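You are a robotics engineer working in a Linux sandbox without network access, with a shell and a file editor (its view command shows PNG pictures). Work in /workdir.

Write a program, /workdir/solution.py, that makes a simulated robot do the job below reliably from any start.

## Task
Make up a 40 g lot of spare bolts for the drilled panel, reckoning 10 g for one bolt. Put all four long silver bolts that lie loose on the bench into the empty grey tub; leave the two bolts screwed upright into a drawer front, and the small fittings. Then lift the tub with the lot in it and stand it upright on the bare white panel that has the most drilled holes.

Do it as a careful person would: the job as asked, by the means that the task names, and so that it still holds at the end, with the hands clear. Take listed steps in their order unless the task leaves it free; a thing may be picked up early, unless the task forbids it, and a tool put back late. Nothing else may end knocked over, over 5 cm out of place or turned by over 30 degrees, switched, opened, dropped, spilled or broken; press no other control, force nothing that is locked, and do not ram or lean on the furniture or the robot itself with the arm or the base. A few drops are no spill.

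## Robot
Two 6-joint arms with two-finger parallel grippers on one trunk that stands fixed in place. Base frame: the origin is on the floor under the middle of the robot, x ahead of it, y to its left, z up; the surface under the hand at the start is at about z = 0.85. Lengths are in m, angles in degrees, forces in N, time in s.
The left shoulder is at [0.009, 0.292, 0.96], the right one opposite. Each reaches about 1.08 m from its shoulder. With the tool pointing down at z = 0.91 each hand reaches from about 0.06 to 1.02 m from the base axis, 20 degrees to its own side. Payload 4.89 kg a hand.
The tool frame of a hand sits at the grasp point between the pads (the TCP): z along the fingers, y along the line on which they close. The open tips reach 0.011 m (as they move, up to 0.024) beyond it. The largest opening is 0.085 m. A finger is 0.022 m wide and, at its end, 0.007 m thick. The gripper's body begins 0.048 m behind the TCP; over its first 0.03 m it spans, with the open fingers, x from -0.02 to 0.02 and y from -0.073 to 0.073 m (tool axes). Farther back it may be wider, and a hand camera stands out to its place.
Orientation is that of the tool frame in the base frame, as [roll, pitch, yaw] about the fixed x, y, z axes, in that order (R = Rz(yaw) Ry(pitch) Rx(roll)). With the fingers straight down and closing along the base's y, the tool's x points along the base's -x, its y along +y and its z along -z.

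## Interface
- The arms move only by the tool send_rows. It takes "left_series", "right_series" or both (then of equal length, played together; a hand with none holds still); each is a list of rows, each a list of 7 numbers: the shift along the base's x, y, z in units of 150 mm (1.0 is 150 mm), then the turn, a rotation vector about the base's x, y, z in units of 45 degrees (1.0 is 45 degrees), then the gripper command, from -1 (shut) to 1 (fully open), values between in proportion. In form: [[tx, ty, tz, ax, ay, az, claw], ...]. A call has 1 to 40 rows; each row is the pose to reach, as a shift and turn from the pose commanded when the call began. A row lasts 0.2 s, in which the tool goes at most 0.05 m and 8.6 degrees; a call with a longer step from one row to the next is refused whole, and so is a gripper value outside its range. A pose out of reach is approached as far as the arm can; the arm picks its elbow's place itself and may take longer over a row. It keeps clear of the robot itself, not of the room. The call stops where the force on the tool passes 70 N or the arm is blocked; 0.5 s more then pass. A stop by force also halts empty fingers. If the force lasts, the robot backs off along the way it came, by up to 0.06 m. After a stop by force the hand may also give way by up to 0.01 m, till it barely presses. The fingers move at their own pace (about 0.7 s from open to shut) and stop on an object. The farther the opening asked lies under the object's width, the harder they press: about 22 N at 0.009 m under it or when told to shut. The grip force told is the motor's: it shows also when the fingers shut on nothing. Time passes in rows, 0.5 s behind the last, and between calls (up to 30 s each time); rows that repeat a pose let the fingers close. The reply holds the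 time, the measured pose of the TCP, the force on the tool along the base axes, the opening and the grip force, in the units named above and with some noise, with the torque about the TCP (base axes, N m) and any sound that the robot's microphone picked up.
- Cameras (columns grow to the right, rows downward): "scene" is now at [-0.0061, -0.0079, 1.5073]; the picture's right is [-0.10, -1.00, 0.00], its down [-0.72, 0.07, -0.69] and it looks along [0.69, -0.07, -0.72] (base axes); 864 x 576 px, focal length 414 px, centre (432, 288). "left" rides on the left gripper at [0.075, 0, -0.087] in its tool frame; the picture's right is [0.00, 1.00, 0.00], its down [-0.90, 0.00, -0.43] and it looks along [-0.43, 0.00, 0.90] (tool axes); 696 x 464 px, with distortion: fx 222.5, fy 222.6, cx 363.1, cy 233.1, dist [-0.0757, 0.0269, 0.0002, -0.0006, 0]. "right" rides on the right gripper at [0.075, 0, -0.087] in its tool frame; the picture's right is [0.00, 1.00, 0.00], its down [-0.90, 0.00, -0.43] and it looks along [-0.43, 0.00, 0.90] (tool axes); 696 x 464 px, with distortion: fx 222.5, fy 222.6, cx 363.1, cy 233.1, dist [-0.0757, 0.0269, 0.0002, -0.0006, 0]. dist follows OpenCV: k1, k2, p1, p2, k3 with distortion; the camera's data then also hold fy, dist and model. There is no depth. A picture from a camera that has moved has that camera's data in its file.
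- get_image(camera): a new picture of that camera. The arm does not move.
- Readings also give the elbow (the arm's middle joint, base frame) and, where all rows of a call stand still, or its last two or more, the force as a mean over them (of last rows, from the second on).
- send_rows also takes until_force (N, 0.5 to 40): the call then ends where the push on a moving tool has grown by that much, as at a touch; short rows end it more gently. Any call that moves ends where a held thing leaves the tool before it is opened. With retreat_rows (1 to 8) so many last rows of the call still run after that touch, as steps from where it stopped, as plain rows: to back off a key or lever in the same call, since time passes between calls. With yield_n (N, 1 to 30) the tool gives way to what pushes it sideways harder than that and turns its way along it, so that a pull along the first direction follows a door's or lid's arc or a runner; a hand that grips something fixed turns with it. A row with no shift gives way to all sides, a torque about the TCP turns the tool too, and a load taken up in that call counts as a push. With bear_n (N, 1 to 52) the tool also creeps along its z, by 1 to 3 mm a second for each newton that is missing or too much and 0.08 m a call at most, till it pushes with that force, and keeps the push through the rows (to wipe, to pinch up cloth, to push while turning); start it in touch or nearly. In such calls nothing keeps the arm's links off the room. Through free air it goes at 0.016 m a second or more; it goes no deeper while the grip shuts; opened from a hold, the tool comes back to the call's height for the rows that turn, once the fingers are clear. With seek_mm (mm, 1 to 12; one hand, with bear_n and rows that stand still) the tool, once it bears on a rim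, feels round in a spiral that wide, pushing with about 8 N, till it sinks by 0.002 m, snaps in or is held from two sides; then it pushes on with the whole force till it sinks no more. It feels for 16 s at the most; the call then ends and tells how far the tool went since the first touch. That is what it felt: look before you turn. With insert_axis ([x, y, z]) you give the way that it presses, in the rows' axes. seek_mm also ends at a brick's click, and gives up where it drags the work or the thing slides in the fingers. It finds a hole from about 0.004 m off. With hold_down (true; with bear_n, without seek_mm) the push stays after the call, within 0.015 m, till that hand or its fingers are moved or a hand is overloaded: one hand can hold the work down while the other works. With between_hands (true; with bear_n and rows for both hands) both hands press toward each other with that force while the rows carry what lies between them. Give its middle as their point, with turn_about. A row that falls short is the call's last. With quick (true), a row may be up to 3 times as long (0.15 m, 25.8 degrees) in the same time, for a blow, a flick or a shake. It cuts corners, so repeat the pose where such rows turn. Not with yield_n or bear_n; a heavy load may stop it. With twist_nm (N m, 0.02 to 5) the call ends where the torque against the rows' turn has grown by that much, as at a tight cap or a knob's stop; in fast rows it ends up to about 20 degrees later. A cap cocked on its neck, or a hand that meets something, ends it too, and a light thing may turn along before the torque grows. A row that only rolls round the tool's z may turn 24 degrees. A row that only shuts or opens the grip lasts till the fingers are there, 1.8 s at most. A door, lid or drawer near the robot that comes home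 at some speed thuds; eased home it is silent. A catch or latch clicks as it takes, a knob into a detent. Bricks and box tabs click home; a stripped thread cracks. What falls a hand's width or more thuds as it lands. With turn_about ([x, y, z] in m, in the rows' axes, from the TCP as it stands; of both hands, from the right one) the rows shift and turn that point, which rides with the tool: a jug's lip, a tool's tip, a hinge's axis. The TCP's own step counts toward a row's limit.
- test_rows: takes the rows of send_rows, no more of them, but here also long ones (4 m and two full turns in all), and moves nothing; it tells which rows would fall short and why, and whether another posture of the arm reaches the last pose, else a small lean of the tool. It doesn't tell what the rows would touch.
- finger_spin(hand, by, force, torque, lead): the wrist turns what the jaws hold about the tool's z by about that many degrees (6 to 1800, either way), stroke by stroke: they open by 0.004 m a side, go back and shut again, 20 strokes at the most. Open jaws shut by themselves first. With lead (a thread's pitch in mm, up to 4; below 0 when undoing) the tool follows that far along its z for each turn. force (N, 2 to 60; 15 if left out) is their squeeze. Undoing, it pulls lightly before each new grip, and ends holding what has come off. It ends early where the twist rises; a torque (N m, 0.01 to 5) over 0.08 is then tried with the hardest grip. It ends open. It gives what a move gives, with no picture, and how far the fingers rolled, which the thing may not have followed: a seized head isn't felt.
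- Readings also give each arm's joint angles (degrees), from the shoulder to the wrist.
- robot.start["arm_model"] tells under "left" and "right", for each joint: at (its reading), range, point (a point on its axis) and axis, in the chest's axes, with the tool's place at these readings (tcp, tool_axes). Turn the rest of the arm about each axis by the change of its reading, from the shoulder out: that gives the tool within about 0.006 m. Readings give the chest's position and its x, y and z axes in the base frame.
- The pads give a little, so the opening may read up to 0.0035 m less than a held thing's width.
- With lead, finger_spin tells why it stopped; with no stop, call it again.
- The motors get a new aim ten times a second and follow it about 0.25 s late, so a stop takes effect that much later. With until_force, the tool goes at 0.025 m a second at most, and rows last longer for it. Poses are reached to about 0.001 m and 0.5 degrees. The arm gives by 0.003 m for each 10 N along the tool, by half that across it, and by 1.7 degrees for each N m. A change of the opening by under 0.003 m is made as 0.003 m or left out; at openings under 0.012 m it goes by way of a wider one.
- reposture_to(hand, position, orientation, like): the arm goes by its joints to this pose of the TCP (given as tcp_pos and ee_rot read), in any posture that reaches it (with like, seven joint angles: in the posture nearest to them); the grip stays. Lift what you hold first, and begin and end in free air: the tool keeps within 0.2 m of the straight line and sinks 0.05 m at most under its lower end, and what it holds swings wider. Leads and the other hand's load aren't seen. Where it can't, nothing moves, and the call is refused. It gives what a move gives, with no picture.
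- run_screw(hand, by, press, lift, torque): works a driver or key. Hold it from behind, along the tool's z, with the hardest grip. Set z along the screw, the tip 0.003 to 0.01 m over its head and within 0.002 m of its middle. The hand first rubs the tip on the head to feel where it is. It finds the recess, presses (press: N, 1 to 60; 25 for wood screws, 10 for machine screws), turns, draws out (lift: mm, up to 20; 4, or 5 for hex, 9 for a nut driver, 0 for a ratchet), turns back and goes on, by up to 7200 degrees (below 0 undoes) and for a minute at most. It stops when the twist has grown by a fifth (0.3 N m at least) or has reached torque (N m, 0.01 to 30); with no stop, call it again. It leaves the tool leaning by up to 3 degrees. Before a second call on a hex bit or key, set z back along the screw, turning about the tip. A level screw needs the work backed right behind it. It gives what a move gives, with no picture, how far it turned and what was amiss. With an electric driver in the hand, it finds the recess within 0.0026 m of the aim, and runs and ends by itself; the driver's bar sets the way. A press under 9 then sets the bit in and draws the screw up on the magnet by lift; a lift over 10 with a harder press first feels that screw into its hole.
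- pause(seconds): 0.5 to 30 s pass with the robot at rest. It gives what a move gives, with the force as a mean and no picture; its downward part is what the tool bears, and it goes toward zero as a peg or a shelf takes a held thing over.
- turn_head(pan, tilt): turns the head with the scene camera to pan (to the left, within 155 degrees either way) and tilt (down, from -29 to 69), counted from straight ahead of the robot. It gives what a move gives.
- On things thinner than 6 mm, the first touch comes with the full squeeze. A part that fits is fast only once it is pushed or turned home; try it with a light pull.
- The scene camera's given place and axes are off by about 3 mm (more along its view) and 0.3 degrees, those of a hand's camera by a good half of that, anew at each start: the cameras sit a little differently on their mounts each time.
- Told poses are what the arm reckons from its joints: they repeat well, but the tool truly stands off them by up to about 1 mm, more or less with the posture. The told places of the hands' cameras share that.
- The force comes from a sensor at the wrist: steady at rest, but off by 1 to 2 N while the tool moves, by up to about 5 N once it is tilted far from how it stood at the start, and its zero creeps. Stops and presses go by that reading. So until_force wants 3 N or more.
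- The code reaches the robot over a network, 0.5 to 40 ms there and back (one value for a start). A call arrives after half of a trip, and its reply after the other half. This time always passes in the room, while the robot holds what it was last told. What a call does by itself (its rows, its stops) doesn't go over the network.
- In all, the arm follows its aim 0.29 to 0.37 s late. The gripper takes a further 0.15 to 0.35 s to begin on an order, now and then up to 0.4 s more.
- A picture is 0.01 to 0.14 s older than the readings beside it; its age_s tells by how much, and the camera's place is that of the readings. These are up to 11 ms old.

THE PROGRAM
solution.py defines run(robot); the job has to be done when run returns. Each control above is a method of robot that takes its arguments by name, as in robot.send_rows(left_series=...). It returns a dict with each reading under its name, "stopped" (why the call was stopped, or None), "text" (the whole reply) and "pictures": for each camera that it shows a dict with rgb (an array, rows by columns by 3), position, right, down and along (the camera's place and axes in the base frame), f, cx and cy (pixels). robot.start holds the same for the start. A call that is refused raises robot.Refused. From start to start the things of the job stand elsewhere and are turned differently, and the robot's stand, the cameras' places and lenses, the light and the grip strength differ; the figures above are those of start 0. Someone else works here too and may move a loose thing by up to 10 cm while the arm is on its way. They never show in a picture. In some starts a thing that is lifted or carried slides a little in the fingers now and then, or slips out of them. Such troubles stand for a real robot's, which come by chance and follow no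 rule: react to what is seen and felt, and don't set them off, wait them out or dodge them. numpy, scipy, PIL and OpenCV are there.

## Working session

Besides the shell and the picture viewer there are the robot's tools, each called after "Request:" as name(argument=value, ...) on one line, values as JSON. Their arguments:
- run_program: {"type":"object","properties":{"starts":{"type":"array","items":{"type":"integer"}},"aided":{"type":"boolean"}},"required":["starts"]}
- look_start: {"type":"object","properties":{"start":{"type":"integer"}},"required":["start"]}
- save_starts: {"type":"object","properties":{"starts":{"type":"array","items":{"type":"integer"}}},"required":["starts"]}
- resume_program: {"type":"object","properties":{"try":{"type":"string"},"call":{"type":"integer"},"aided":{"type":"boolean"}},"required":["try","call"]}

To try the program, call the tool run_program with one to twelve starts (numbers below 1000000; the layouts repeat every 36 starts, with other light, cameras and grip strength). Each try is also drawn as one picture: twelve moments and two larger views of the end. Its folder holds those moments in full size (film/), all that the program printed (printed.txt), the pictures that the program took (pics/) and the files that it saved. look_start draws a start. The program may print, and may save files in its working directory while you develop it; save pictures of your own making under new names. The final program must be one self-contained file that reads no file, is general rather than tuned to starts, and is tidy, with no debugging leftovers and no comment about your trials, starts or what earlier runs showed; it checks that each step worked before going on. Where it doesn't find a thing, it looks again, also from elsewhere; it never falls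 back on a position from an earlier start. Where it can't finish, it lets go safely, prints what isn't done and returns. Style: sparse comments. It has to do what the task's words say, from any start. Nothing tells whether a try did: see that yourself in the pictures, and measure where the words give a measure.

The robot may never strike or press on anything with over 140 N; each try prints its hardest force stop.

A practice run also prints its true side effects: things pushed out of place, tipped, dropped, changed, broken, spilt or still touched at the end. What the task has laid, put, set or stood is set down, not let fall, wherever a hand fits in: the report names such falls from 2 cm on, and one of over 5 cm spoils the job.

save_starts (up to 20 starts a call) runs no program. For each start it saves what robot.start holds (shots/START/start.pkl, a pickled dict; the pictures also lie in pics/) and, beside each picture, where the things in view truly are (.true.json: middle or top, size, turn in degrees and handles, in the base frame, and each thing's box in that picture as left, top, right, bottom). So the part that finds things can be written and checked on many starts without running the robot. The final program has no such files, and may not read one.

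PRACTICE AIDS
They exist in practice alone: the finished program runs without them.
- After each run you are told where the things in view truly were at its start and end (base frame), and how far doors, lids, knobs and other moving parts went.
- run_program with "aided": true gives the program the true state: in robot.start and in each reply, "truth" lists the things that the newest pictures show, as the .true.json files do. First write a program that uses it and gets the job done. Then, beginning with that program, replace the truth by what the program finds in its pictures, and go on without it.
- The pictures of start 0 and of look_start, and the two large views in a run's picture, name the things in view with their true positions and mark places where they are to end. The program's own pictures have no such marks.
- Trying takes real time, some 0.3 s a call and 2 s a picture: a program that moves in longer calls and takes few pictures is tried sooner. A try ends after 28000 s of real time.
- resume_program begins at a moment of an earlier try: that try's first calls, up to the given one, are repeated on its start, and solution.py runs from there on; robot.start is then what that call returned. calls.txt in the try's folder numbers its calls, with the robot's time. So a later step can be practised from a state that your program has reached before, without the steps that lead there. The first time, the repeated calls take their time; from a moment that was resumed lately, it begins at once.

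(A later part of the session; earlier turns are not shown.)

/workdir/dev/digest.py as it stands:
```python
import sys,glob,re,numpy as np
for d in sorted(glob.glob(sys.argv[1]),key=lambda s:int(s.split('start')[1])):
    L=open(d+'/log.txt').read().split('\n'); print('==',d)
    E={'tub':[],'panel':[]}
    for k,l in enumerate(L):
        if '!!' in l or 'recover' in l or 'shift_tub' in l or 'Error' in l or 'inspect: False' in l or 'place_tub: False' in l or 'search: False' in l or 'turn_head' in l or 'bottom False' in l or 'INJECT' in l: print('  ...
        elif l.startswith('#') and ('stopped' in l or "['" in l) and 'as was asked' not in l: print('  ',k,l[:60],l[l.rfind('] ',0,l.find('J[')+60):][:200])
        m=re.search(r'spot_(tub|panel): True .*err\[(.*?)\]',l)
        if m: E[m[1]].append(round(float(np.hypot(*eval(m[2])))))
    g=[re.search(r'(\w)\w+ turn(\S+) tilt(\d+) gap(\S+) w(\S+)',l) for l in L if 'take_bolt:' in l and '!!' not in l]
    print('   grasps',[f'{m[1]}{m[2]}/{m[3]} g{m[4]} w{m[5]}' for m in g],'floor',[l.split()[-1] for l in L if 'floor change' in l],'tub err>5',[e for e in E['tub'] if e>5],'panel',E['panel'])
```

Request:
run_program(starts=[72,79,84,85,86,87,88,89,90,91,92,93], aided=true)

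```text
start 72: the program ran to its end; ended at 286 s after 158 calls; force stops 0; side effects: none; picture: runs/024_start72/film.png
truly, at the start (base frame, m): spare cam bolt middle [0.6, -0.138, 0.853], turned -180.0 degrees; glue tub middle [0.674, -0.115, 0.893], turned -8.0 degrees; spare cam bolt middle [0.692, -0.221, 0.853], turned -140.0 degrees; spare cam bolt middle [0.588, 0.148, 0.853], turned -80.0 degrees; spare cam bolt middle [0.7, 0.222, 0.853], turned -180.0 degrees; drilled panel middle [0.75, -0.428, 0.857], turned 107.0 degrees
truly, at the end (base frame, m): glue tub middle [0.752, -0.427, 0.908], turned -35.0 degrees; spare cam bolt middle [0.765, -0.436, 0.872], turned -11.0 degrees; spare cam bolt middle [0.752, -0.433, 0.878], turned 80.0 degrees; spare cam bolt middle [0.751, -0.42, 0.88], turned -163.0 degrees; drilled panel middle [0.75, -0.428, 0.857], turned 107.0 degrees
truly, parts that move: right bench drawer slides from 0 (shut) to 380 (open) mm: 0 at the start, 0 to 0 on the way, 0 at the end; side panel runner roller turns from 0 (shut) to 360 (open) degrees: 0 at the start, 0 to 0 on the way, 0 at the end; screwdriver bit turns from 0 (shut) to 360 (open) degrees: 0 at the start, 0 to 0 on the way, 0 at the end; clutch collar turns from 0 (shut) to 315 (open) degrees: 315 at the start, 315 to 315 on the way, 315 at the end
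Done: the tub with the four bolts stands on the drilled panel.

start 79: the program ran to its end; ended at 449 s after 265 calls; force stops 0; side effects: none; picture: runs/024_start79/film.png
truly, at the start (base frame, m): spare cam bolt middle [0.6, -0.138, 0.853], turned 180.0 degrees; glue tub middle [0.709, 0.124, 0.893], turned -74.0 degrees; spare cam bolt middle [0.692, -0.221, 0.853], turned -140.0 degrees; spare cam bolt middle [0.588, 0.148, 0.853], turned -80.0 degrees; spare cam bolt middle [0.7, 0.222, 0.853], turned 180.0 degrees; drilled panel middle [0.639, -0.438, 0.857], turned 107.0 degrees; side panel runner roller middle [0.818, 0.214, 0.868], turned to 0.0 degrees (shut 0.0, open 360.0)
truly, at the end (base frame, m): spare cam bolt middle [0.627, -0.418, 0.876], turned 132.0 degrees; glue tub middle [0.639, -0.438, 0.908], turned -120.0 degrees; spare cam bolt middle [0.639, -0.45, 0.875], turned 150.0 degrees; spare cam bolt middle [0.637, -0.428, 0.872], turned 76.0 degrees; spare cam bolt middle [0.653, -0.44, 0.876], turned 18.0 degrees; drilled panel middle [0.639, -0.438, 0.857], turned 107.0 degrees
truly, parts that move: side panel runner roller turns from 0 (shut) to 360 (open) degrees: 0 at the start, 0 to 0 on the way, 0 at the end; right bench drawer slides from 0 (shut) to 380 (open) mm: 0 at the start, 0 to 0 on the way, 0 at the end; screwdriver bit turns from 0 (shut) to 360 (open) degrees: 0 at the start, 0 to 0 on the way, 0 at the end; clutch collar turns from 0 (shut) to 315 (open) degrees: 315 at the start, 315 to 315 on the way, 315 at the end
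Trying again: the tub is lost from sight.
Trying again: the tub is lost from sight.
Trying again: the tub is lost from sight.
Trying again: the tub is lost from sight.
Done: the tub with the four bolts stands on the drilled panel.

start 84: the program ran to its end; ended at 218 s after 129 calls; force stops 0; side effects: none; picture: runs/024_start84/film.png
truly, at the start (base frame, m): spare cam bolt middle [0.6, -0.138, 0.853], turned 180.0 degrees; glue tub middle [0.719, 0.011, 0.893], turned -98.0 degrees; spare cam bolt middle [0.692, -0.221, 0.853], turned -140.0 degrees; spare cam bolt middle [0.588, 0.148, 0.853], turned -80.0 degrees; spare cam bolt middle [0.7, 0.222, 0.853], turned 180.0 degrees; drilled panel middle [0.646, -0.408, 0.857], turned -148.0 degrees
truly, at the end (base frame, m): spare cam bolt middle [0.637, -0.415, 0.872], turned 130.0 degrees; glue tub middle [0.647, -0.408, 0.908], turned -139.0 degrees; spare cam bolt middle [0.654, -0.424, 0.872], turned -85.0 degrees; spare cam bolt middle [0.659, -0.41, 0.876], turned -106.0 degrees; spare cam bolt middle [0.649, -0.431, 0.872], turned -83.0 degrees; drilled panel middle [0.646, -0.408, 0.857], turned -148.0 degrees
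truly, parts that move: side panel runner roller turns from 0 (shut) to 360 (open) degrees: 0 at the start, 0 to 0 on the way, 0 at the end; right bench drawer slides from 0 (shut) to 380 (open) mm: 0 at the start, 0 to 0 on the way, 0 at the end; screwdriver bit turns from 0 (shut) to 360 (open) degrees: 0 at the start, 0 to 0 on the way, 0 at the end
Done: the tub with the four bolts stands on the drilled panel.

start 85: the program ran to its end; ended at 216 s after 126 calls; force stops 0; side effects: none; picture: runs/024_start85/film.png
truly, at the start (base frame, m): spare cam bolt middle [0.592, 0.327, 0.853], turned -135.0 degrees; glue tub middle [0.453, 0.496, 0.893], turned 53.0 degrees; spare cam bolt middle [0.716, 0.334, 0.853], turned -95.0 degrees; spare cam bolt middle [0.382, 0.521, 0.853], turned -35.0 degrees; spare cam bolt middle [0.409, 0.652, 0.853], turned -135.0 degrees; drilled panel middle [0.916, 0.323, 0.857], turned 128.0 degrees; side panel runner roller middle [0.497, 0.73, 0.868], turned to 0.0 degrees (shut 0.0, open 360.0); drawer knob middle [0.673, 0.624, 0.871], turned -44.0 degrees; plain drawer front middle [0.673, 0.624, 0.856], turned -44.0 degrees; inspection sticker middle [0.713, 0.522, 0.862], turned -38.0 degrees
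truly, at the end (base frame, m): spare cam bolt middle [0.923, 0.32, 0.872], turned -159.0 degrees; glue tub middle [0.915, 0.324, 0.908], turned 28.0 degrees; spare cam bolt middle [0.92, 0.333, 0.878], turned -66.0 degrees; drilled panel middle [0.916, 0.323, 0.857], turned 128.0 degrees
truly, parts that move: side panel runner roller turns from 0 (shut) to 360 (open) degrees: 0 at the start, 0 to 0 on the way, 0 at the end; right bench drawer slides from 0 (shut) to 380 (open) mm: 0 at the start, 0 to 0 on the way, 0 at the end; screwdriver bit turns from 0 (shut) to 360 (open) degrees: 0 at the start, 0 to 0 on the way, 0 at the end; clutch collar turns from 0 (shut) to 315 (open) degrees: 315 at the start, 315 to 315 on the way, 315 at the end
Done: the tub with the four bolts stands on the drilled panel.

start 86: the program ran to its end; ended at 392 s after 239 calls; force stops 0; side effects: none; picture: runs/024_start86/film.png
truly, at the start (base frame, m): spare cam bolt middle [0.557, 0.362, 0.853], turned -135.0 degrees; glue tub middle [0.486, 0.472, 0.893], turned 52.0 degrees; spare cam bolt middle [0.681, 0.369, 0.853], turned -95.0 degrees; spare cam bolt middle [0.347, 0.556, 0.853], turned -35.0 degrees; spare cam bolt middle [0.373, 0.687, 0.853], turned -135.0 degrees; drilled panel middle [0.897, 0.255, 0.857], turned -105.0 degrees; inspection sticker middle [0.678, 0.557, 0.862], turned -38.0 degrees; drawer knob middle [0.638, 0.659, 0.871], turned -44.0 degrees; side panel runner roller middle [0.462, 0.765, 0.868], turned to 0.0 degrees (shut 0.0, open 360.0); plain drawer front middle [0.638, 0.659, 0.856], turned -44.0 degrees
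truly, at the end (base frame, m): glue tub middle [0.895, 0.256, 0.908], turned 25.0 degrees; spare cam bolt middle [0.902, 0.251, 0.875], turned -167.0 degrees; spare cam bolt middle [0.902, 0.266, 0.872], turned -61.0 degrees; drilled panel middle [0.897, 0.255, 0.857], turned -105.0 degrees
truly, parts that move: side panel runner roller turns from 0 (shut) to 360 (open) degrees: 0 at the start, 0 to 0 on the way, 0 at the end; right bench drawer slides from 0 (shut) to 380 (open) mm: 0 at the start, 0 to 0 on the way, 0 at the end; screwdriver bit turns from 0 (shut) to 360 (open) degrees: 0 at the start, 0 to 0 on the way, 0 at the end; clutch collar turns from 0 (shut) to 315 (open) degrees: 315 at the start, 315 to 315 on the way, 315 at the end
Done: the tub with the four bolts stands on the drilled panel.

start 87: the program ran to its end; ended at 225 s after 127 calls; force stops 0; side effects: none; picture: runs/024_start87/film.png
truly, at the start (base frame, m): spare cam bolt middle [0.6, -0.188, 0.853], turned 180.0 degrees; glue tub middle [0.545, 0.015, 0.893], turned 162.0 degrees; spare cam bolt middle [0.692, -0.271, 0.853], turned -140.0 degrees; spare cam bolt middle [0.588, 0.098, 0.853], turned -80.0 degrees; spare cam bolt middle [0.7, 0.172, 0.853], turned 180.0 degrees; drilled panel middle [0.65, -0.387, 0.857], turned -1.0 degrees; side panel runner roller middle [0.818, 0.164, 0.868], turned to 0.0 degrees (shut 0.0, open 360.0); drawer runner middle [0.821, 0.3, 0.867], turned -91.0 degrees; runner side panel middle [0.84, 0.3, 0.856], turned -91.0 degrees
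truly, at the end (base frame, m): glue tub middle [0.649, -0.387, 0.908], turned 130.0 degrees; spare cam bolt middle [0.667, -0.388, 0.877], turned 8.0 degrees; spare cam bolt middle [0.649, -0.387, 0.878], turned -173.0 degrees; drilled panel middle [0.65, -0.387, 0.857], turned -1.0 degrees
truly, parts that move: side panel runner roller turns from 0 (shut) to 360 (open) degrees: 0 at the start, 0 to 0 on the way, 0 at the end; right bench drawer slides from 0 (shut) to 380 (open) mm: 0 at the start, 0 to 0 on the way, 0 at the end; screwdriver bit turns from 0 (shut) to 360 (open) degrees: 0 at the start, 0 to 0 on the way, 0 at the end; clutch collar turns from 0 (shut) to 315 (open) degrees: 315 at the start, 315 to 315 on the way, 315 at the end
Done: the tub with the four bolts stands on the drilled panel.

start 88: the program ran to its end; ended at 228 s after 132 calls; force stops 0; side effects: none; picture: runs/024_start88/film.png
truly, at the start (base frame, m): spare cam bolt middle [0.6, -0.188, 0.853], turned 180.0 degrees; glue tub middle [0.719, 0.014, 0.893], turned -86.0 degrees; spare cam bolt middle [0.588, 0.098, 0.853], turned -80.0 degrees; spare cam bolt middle [0.7, 0.172, 0.853], turned 180.0 degrees; drilled panel middle [0.854, -0.415, 0.857], turned 112.0 degrees
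truly, at the end (base frame, m): spare cam bolt middle [0.856, -0.402, 0.876], turned 170.0 degrees; glue tub middle [0.85, -0.412, 0.908], turned -119.0 degrees; spare cam bolt middle [0.83, -0.42, 0.872], turned -155.0 degrees; spare cam bolt middle [0.855, -0.411, 0.872], turned -94.0 degrees; spare cam bolt middle [0.856, -0.425, 0.875], turned 138.0 degrees; drilled panel middle [0.854, -0.415, 0.857], turned 112.0 degrees
truly, parts that move: side panel runner roller turns from 0 (shut) to 360 (open) degrees: 0 at the start, 0 to 0 on the way, 0 at the end; right bench drawer slides from 0 (shut) to 380 (open) mm: 0 at the start, 0 to 0 on the way, 0 at the end; screwdriver bit turns from 0 (shut) to 360 (open) degrees: 0 at the start, 0 to 0 on the way, 0 at the end; clutch collar turns from 0 (shut) to 315 (open) degrees: 315 at the start, 315 to 315 on the way, 315 at the end; screwdriver trigger slides from 0 (shut) to 7 (open) mm: -0 at the start, -0 to -0 on the way, -0 at the end
Done: the tub with the four bolts stands on the drilled panel.

start 89: the program ran to its end; ended at 232 s after 127 calls; force stops 0; side effects: none; picture: runs/024_start89/film.png
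truly, at the start (base frame, m): spare cam bolt middle [0.6, -0.138, 0.853], turned -180.0 degrees; glue tub middle [0.595, 0.061, 0.893], turned -100.0 degrees; spare cam bolt middle [0.588, 0.148, 0.853], turned -80.0 degrees; spare cam bolt middle [0.7, 0.222, 0.853], turned -180.0 degrees; drilled panel middle [0.742, -0.397, 0.857], turned 24.0 degrees
truly, at the end (base frame, m): spare cam bolt middle [0.747, -0.41, 0.877], turned 102.0 degrees; glue tub middle [0.74, -0.399, 0.908], turned -140.0 degrees; spare cam bolt middle [0.736, -0.401, 0.877], turned -36.0 degrees; spare cam bolt middle [0.74, -0.412, 0.872], turned -134.0 degrees; spare cam bolt middle [0.747, -0.395, 0.875], turned 164.0 degrees; drilled panel middle [0.742, -0.397, 0.857], turned 24.0 degrees
truly, parts that move: side panel runner roller turns from 0 (shut) to 360 (open) degrees: 0 at the start, 0 to 0 on the way, 0 at the end; right bench drawer slides from 0 (shut) to 380 (open) mm: 0 at the start, 0 to 0 on the way, 0 at the end; screwdriver bit turns from 0 (shut) to 360 (open) degrees: 0 at the start, 0 to 0 on the way, 0 at the end; clutch collar turns from 0 (shut) to 315 (open) degrees: 315 at the start, 315 to 315 on the way, 315 at the end; screwdriver trigger slides from 0 (shut) to 7 (open) mm: -0 at the start, -0 to -0 on the way, -0 at the end
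Done: the tub with the four bolts stands on the drilled panel.

start 90: the program ran to its end; ended at 207 s after 115 calls; force stops 0; side effects: none; picture: runs/024_start90/film.png
truly, at the start (base frame, m): spare cam bolt middle [0.6, -0.188, 0.853], turned 180.0 degrees; glue tub middle [0.56, -0.007, 0.893], turned 141.0 degrees; spare cam bolt middle [0.692, -0.271, 0.853], turned -140.0 degrees; spare cam bolt middle [0.588, 0.098, 0.853], turned -80.0 degrees; spare cam bolt middle [0.7, 0.172, 0.853], turned 180.0 degrees; drilled panel middle [0.676, -0.466, 0.857], turned 84.0 degrees; side panel runner roller middle [0.818, 0.164, 0.868], turned to 0.0 degrees (shut 0.0, open 360.0); drawer runner middle [0.821, 0.3, 0.867], turned -91.0 degrees
truly, at the end (base frame, m): glue tub middle [0.677, -0.465, 0.908], turned 98.0 degrees; spare cam bolt middle [0.69, -0.467, 0.877], turned 151.0 degrees; drilled panel middle [0.676, -0.466, 0.857], turned 84.0 degrees
truly, parts that move: side panel runner roller turns from 0 (shut) to 360 (open) degrees: 0 at the start, 0 to 0 on the way, 0 at the end; right bench drawer slides from 0 (shut) to 380 (open) mm: 0 at the start, 0 to 0 on the way, 0 at the end; screwdriver bit turns from 0 (shut) to 360 (open) degrees: 0 at the start, 0 to 0 on the way, 0 at the end; clutch collar turns from 0 (shut) to 315 (open) degrees: 315 at the start, 315 to 315 on the way, 315 at the end
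Done: the tub with the four bolts stands on the drilled panel.

start 91: the program ran to its end; ended at 265 s after 141 calls; force stops 0; side effects: none; picture: runs/024_start91/film.png
truly, at the start (base frame, m): spare cam bolt middle [0.6, -0.188, 0.853], turned 180.0 degrees; glue tub middle [0.621, -0.042, 0.893], turned 110.0 degrees; spare cam bolt middle [0.692, -0.271, 0.853], turned -140.0 degrees; spare cam bolt middle [0.588, 0.098, 0.853], turned -80.0 degrees; spare cam bolt middle [0.7, 0.172, 0.853], turned 180.0 degrees; drilled panel middle [0.767, -0.488, 0.857], turned 56.0 degrees
truly, at the end (base frame, m): glue tub middle [0.765, -0.487, 0.908], turned 71.0 degrees; spare cam bolt middle [0.788, -0.495, 0.877], turned 177.0 degrees; spare cam bolt middle [0.782, -0.487, 0.877], turned 119.0 degrees; drilled panel middle [0.767, -0.488, 0.857], turned 56.0 degrees
truly, parts that move: right bench drawer slides from 0 (shut) to 380 (open) mm: 0 at the start, 0 to 0 on the way, 0 at the end; side panel runner roller turns from 0 (shut) to 360 (open) degrees: 0 at the start, 0 to 0 on the way, 0 at the end; screwdriver bit turns from 0 (shut) to 360 (open) degrees: 0 at the start, 0 to 0 on the way, 0 at the end; clutch collar turns from 0 (shut) to 315 (open) degrees: 315 at the start, 315 to 315 on the way, 315 at the end; screwdriver trigger slides from 0 (shut) to 7 (open) mm: -0 at the start, -0 to -0 on the way, -0 at the end
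Done: the tub with the four bolts stands on the drilled panel.

start 92: the program ran to its end; ended at 203 s after 120 calls; force stops 0; side effects: none; picture: runs/024_start92/film.png
truly, at the start (base frame, m): spare cam bolt middle [0.6, -0.188, 0.853], turned -180.0 degrees; glue tub middle [0.634, -0.009, 0.893], turned 45.0 degrees; spare cam bolt middle [0.692, -0.271, 0.853], turned -140.0 degrees; spare cam bolt middle [0.588, 0.098, 0.853], turned -80.0 degrees; spare cam bolt middle [0.7, 0.172, 0.853], turned -180.0 degrees; drilled panel middle [0.657, -0.462, 0.857], turned 79.0 degrees
truly, at the end (base frame, m): glue tub middle [0.656, -0.46, 0.908], turned 4.0 degrees; spare cam bolt middle [0.662, -0.453, 0.876], turned 167.0 degrees; drilled panel middle [0.657, -0.462, 0.857], turned 79.0 degrees
truly, parts that move: right bench drawer slides from 0 (shut) to 380 (open) mm: 0 at the start, 0 to 0 on the way, 0 at the end; side panel runner roller turns from 0 (shut) to 360 (open) degrees: 0 at the start, 0 to 0 on the way, 0 at the end; screwdriver bit turns from 0 (shut) to 360 (open) degrees: 0 at the start, 0 to 0 on the way, 0 at the end; clutch collar turns from 0 (shut) to 315 (open) degrees: 315 at the start, 315 to 315 on the way, 315 at the end
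Done: the tub with the four bolts stands on the drilled panel.

start 93: the program ran to its end; ended at 192 s after 114 calls; force stops 0; side effects: none; picture: runs/024_start93/film.png
truly, at the start (base frame, m): spare cam bolt middle [0.6, -0.188, 0.853], turned -180.0 degrees; glue tub middle [0.683, -0.1, 0.893], turned -148.0 degrees; spare cam bolt middle [0.692, -0.271, 0.853], turned -140.0 degrees; spare cam bolt middle [0.588, 0.098, 0.853], turned -80.0 degrees; spare cam bolt middle [0.7, 0.172, 0.853], turned -180.0 degrees; drilled panel middle [0.766, -0.491, 0.857], turned 131.0 degrees
truly, at the end (base frame, m): spare cam bolt middle [0.765, -0.496, 0.872], turned -53.0 degrees; glue tub middle [0.768, -0.49, 0.908], turned 180.0 degrees; spare cam bolt middle [0.78, -0.498, 0.875], turned 166.0 degrees; spare cam bolt middle [0.756, -0.496, 0.877], turned 67.0 degrees; spare cam bolt middle [0.754, -0.472, 0.872], turned -52.0 degrees; drilled panel middle [0.766, -0.491, 0.857], turned 131.0 degrees
truly, parts that move: right bench drawer slides from 0 (shut) to 380 (open) mm: 0 at the start, 0 to 0 on the way, 0 at the end; side panel runner roller turns from 0 (shut) to 360 (open) degrees: 0 at the start, 0 to 0 on the way, 0 at the end
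Done: the tub with the four bolts stands on the drilled panel.
```

```bash
cd /workdir && cp dev/main.py solution.py; python dev/digest.py 'runs/024_start*' | grep -v turn_head | cut -c1-230
```

```text
== runs/024_start72
   grasps ['r180/35 g0.010 w0.0056', 'r180/35 g0.054 w0.006', 'l0/35 g0.167 w0.006', 'l180/35 g0.143 w0.006'] floor ['156', '216', '150', '372'] tub err>5 [7] panel [7, 7, 8, 7, 7, 5, 2]
== runs/024_start79
   53    !! release_in_tub: Mishap('the tub is lost from sight')
   70    recover: sure0 likely0
   107    !! release_in_tub: Mishap('the tub is lost from sight')
   124    recover: sure0 likely0
   167    !! release_in_tub: Mishap('the tub is lost from sight')
   184    recover: sure0 likely0
   216    !! release_in_tub: Mishap('the tub is lost from sight')
   233    recover: sure0 likely0
   grasps ['l180/35 g0.080 w0.006', 'l180/35 g0.076 w0.006', 'l180/35 g0.080 w0.006', 'l180/35 g0.079 w0.006', 'l180/35 g0.079 w0.006', 'l0/35 g0.058 w0.006', 'l0/35 g0.103 w0.006', 'r180/35 g0.282 w0.006'] floor ['213', '185', '1
== runs/024_start84
   grasps ['r0/35 g0.029 w0.0059', 'l0/35 g0.050 w0.0059', 'l180/35 g0.037 w0.0059', 'r180/35 g0.169 w0.0059'] floor ['195', '197', '230', '236'] tub err>5 [] panel [7, 7, 2, 6]
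== runs/024_start85
   44    shift_tub: True [0.5604, 0.4393]
   grasps ['l180/35 g0.067 w0.006', 'l0/25 g0.129 w0.006', 'l0/35 g0.089 w0.006', 'l0/35 g0.216 w0.006'] floor ['612', '107', '335', '242', '429'] tub err>5 [] panel [5, 5, 8, 2, 2]
== runs/024_start86
   203    search: False
   208    inspect: False
   289    search: False
   294    inspect: False
   grasps ['l180/35 g0.076 w0.0059', 'l0/35 g0.061 w0.0059', 'l0/35 g0.164 w0.0059', 'l0/35 g0.192 w0.0059'] floor ['423', '336', '287', '233'] tub err>5 [] panel [9, 9, 12, 1, 8, 12, 4, 6, 12, 5, 9, 5, 5]
== runs/024_start87
   grasps ['l0/35 g0.094 w0.0061', 'r180/35 g0.075 w0.0061', 'r180/35 g0.194 w0.0061', 'l0/35 g0.233 w0.0061'] floor ['962', '417', '935', '263'] tub err>5 [6] panel [6, 6, 2, 10, 6, 3, 3]
== runs/024_start88
   grasps ['l180/35 g0.098 w0.0059', 'l0/35 g0.114 w0.0059', 'r0/35 g0.059 w0.0059', 'r180/35 g0.222 w0.0059'] floor ['359', '318', '255', '259'] tub err>5 [] panel [3, 3, 3, 3]
== runs/024_start89
   grasps ['l0/35 g0.008 w0.0061', 'r0/35 g0.026 w0.0061', 'r180/35 g0.243 w0.0061', 'l0/35 g0.140 w0.0061'] floor ['510', '454', '246', '188'] tub err>5 [] panel [2, 2, 5, 3, 2, 2, 2]
== runs/024_start90
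   grasps ['l0/35 g0.040 w0.006', 'r180/35 g0.136 w0.006', 'l0/35 g0.172 w0.006', 'r180/35 g0.245 w0.006'] floor ['277', '334', '413', '444'] tub err>5 [] panel [9, 9, 1, 3]
== runs/024_start91
   grasps ['r180/35 g0.102 w0.0061', 'l0/35 g0.042 w0.0061', 'r180/35 g0.188 w0.0061', 'l0/35 g0.179 w0.0061'] floor ['304', '198', '534', '274'] tub err>5 [9] panel [11, 11, 11, 12, 11, 3, 3]
== runs/024_start92
   grasps ['r180/35 g0.033 w0.0061', 'r180/35 g0.134 w0.0061', 'l0/35 g0.140 w0.0061', 'r180/35 g0.215 w0.0061'] floor ['99', '329', '195', '221'] tub err>5 [] panel [9, 10, 2, 6]
== runs/024_start93
   grasps ['r180/35 g0.070 w0.0061', 'r180/35 g0.115 w0.0061', 'l0/35 g0.105 w0.0055', 'r180/35 g0.091 w0.0061'] floor ['106', '226', '321', '221'] tub err>5 [10, 7] panel [7, 7, 2, 5]
```

```bash
cd /workdir && wc -l dev/main.py && diff dev/main.py solution.py && sed -n 20,70p runs/024_start79/log.txt
```

```text
1051 dev/main.py
#12 picture scene inspect
   spot_tub: False [0.7081, 0.1235] 0.85 err[-0.9, -0.5] yaw-74.0 tilt0
   spot_bolts: ['[0.5875, 0.1493] a15 d0.42 err[-0.5, 1.3] yaw-80.0 tilt90']
   inspect: True
#13 23.7 left n5  P[0.5335, 0.1345, 0.9911] R[179.9, -35.0, 15.3] F[-0.1, -0.6, 2.8] w0.0205 J[26.8, 6.6, 0.0, 121.0, 155.1, 112.6, -143.5]  
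#14 26.7 left n2 5 P[0.5337, 0.1345, 0.9331] R[-180.0, -35.0, 15.2] F[0.1, -0.8, 2.4] w0.0205 J[26.8, 12.9, 0.0, 124.6, 164.9, 112.6, -143.5]  
#15 picture left take_bolt
   spot_tub: True [0.7144, 0.123] 0.85 err[5.4, -1.0] yaw-74.0 tilt0
   spot_bolts: ['[0.7015, 0.2234] a89 d0.98 err[1.5, 1.4] yaw180.0 tilt90', '[0.587, 0.1477] a9 d0.42 err[-1.0, -0.3] yaw-80.0 tilt90']
#16 30.2 left n2 5 P[0.5714, 0.1459, 0.8879] R[-179.8, -35.0, 8.8] F[0.2, -0.9, 3.2] w0.0205 J[22.0, 20.6, 0.0, 124.8, 176.4, 107.2, -153.9]  
#17 31.6 left n1 4 P[0.5716, 0.1453, 0.8758] R[-179.9, -35.0, 8.8] F[0.2, -1.0, 3.8] w0.0205 J[22.1, 22.4, 0.0, 125.1, 178.4, 107.3, -153.8] stopped in row 1 (left hand): the force on the tool changed by as much as was asked; the commanded pose now lies on the row's line, as far along as the tool got 
#18 32.4 left n1  P[0.5715, 0.1453, 0.8766] R[-179.9, -35.0, 8.8] F[-0.3, -0.9, 2.9] w0.0205 J[22.1, 22.2, 0.0, 125.0, 178.2, 107.3, -153.8]  
#19 34.2 left n2  P[0.5715, 0.1454, 0.8767] R[179.6, -34.8, 9.1] F[0.1, -0.6, 3.0] w0.006 J[21.9, 22.1, 0.0, 125.2, 178.3, 106.7, -153.8]  
#20 36.7 left n9  P[0.5713, 0.1452, 1.0101] R[-179.9, -35.0, 8.8] F[0.0, -0.7, 2.3] w0.006 J[22.1, 7.0, 0.0, 118.0, 155.9, 107.3, -153.8]  
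   take_bolt: left turn180 tilt35 gap0.080 w0.006
#21 38.6 left n6  P[0.7154, 0.123, 1.0094] R[-179.8, 0.0, 35.7] F[-0.5, 0.2, -0.5] w0.006 J[13.7, 31.5, 0.0, 68.9, 100.2, 90.1, -130.6]  
#22 picture left centre_over_tub
   spot_tub: True [0.707, 0.1238] 0.85 err[-2.0, -0.2] yaw-74.0 tilt0
#23 39.6 left n1  P[0.7065, 0.1238, 1.0102] R[-179.8, 0.0, 35.7] F[0.7, 0.0, 0.2] w0.006 J[13.8, 30.2, 0.0, 70.7, 100.9, 90.2, -130.5]  
#24 picture left centre_over_tub
   spot_tub: False [0.707, 0.1238] 0.85 err[-2.0, -0.2] yaw-74.0 tilt0
#25 picture scene centre_over_tub
   spot_tub: True [0.707, 0.1238] 0.85 err[-2.0, -0.2] yaw-74.0 tilt0
#26 43.2 left n12  P[0.7066, 0.124, 1.0103] R[179.5, -0.2, 125.8] F[-0.2, -0.4, -0.1] w0.006 J[13.9, 30.1, 0.0, 71.0, 101.3, 90.5, -40.3]  
#27 picture left centre_over_tub
   spot_tub: True [0.709, 0.1233] 0.85 err[0.0, -0.7] yaw-74.0 tilt0
#28 46.3 left n12  P[0.709, 0.1233, 1.0098] R[-179.8, 0.1, 35.8] F[-0.1, -0.1, -0.7] w0.006 J[13.8, 30.7, 0.0, 70.1, 100.6, 90.1, -130.5]  
#29 picture left centre_over_tub
   spot_tub: False [0.709, 0.1233] 0.85 err[0.0, -0.7] yaw-74.0 tilt0
#30 picture scene centre_over_tub
   spot_tub: True [0.709, 0.1233] 0.85 err[0.0, -0.7] yaw-74.0 tilt0
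#31 50.1 left n12  P[0.7091, 0.1234, 1.0103] R[179.9, 0.0, 125.5] F[0.3, 0.5, -0.2] w0.006 J[13.8, 30.5, 0.0, 70.4, 101.0, 90.1, -40.7]  
#32 picture left centre_over_tub
   spot_tub: False [0.709, 0.1233] 0.85 err[0.0, -0.7] yaw-74.0 tilt0
   !! release_in_tub: Mishap('the tub is lost from sight')
#33 51.1 left n1  P[0.7091, 0.1234, 1.0102] R[179.9, 0.0, 125.4] F[0.4, 0.4, -0.3] w0.006 J[13.8, 30.5, 0.0, 70.4, 101.0, 90.1, -40.8]  
#34 54.9 left n16  P[0.5712, 0.1451, 1.0103] R[-179.8, -34.7, 8.9] F[0.1, -0.3, 2.4] w0.006 J[22.1, 7.0, 0.0, 117.8, 155.3, 107.3, -153.6]  
#35 61.2 left n4 4 P[0.5719, 0.1453, 0.8766] R[-179.8, -34.7, 9.0] F[0.3, -0.3, 3.5] w0.006 J[22.1, 22.2, 0.0, 124.8, 177.5, 107.3, -153.6] stopped in row 4 (left hand): the force on the tool changed by as much as was asked; the commanded pose now lies on the row's line, as far along as the tool got 
#36 62.6 left n2  P[0.5719, 0.1453, 0.8766] R[-179.8, -34.7, 9.0] F[0.1, 0.1, 3.0] w0.0108 J[22.1, 22.2, 0.0, 124.8, 177.5, 107.3, -153.6]  
#37 64.6 left n7  P[0.5718, 0.1458, 1.0098] R[179.6, -34.5, 9.4] F[0.0, 0.0, 2.4] w0.0108 J[21.8, 6.9, 0.0, 117.9, 155.3, 106.7, -153.5]  
#38 65.6 right n2  P[0.3779, -0.5682, 1.1996] R[-180.0, -0.1, 180.0] F[0.8, 0.0, 0.5] w0.0851 J[-47.4, -21.8, 0.0, 99.0, 77.1, 90.1, -47.4]  
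#39 66.4 right n1  P[0.3779, -0.5682, 1.1996] R[-180.0, -0.1, 180.0] F[0.8, -0.3, 0.6] w0.0851 J[-47.4, -21.8, 0.0, 99.0, 77.1, 90.1, -47.4]  
#40 68.0 left n5  P[0.5717, 0.1455, 1.0606] R[179.9, -0.6, 9.2] F[0.3, -0.1, -0.4] w0.0108 J[15.0, 10.6, 0.0, 90.5, 101.7, 90.2, -155.9]  
#41 72.7 left n20  P[0.4246, 0.395, 1.1867] R[-179.8, 0.3, 164.1] F[0.0, 0.2, 0.5] w0.0851 J[-17.9, -20.2, 0.0, 100.0, 79.9, 89.6, -33.8]  
#42 73.7 left n2  P[0.4102, 0.4195, 1.2] R[180.0, 0.0, -179.7] F[0.5, -0.9, 0.0] w0.0851 J[-22.4, -21.9, 0.0, 99.0, 77.1, 90.0, -22.1]  
#43 75.1 right n4  P[0.4091, -0.4202, 1.2001] R[-179.7, -0.1, 180.0] F[0.5, -0.4, -0.2] w0.0851 J[-22.4, -22.0, 0.0, 99.0, 77.0, 90.3, -22.3]  
#44 picture scene search
   spot_tub: True [0.7135, 0.1239] 0.85 err[4.5, -0.1] yaw-74.0 tilt0
   spot_panel: True [0.6398, -0.431] a108 h7 err[0.8, 7.0] yaw107.0 tilt0
   spot_bolts: ['[0.6952, -0.2179] a129 d0.42 err[3.2, 3.1] yaw-140.0 tilt90', '[0.6042, -0.1351] a89 d0.40 err[4.2, 2.9] yaw180.0 tilt90', '[0.5931, 0.1486] a11 d0.39 err[4.1, 0.6] yaw-81.0 tilt90']
   search: True
```

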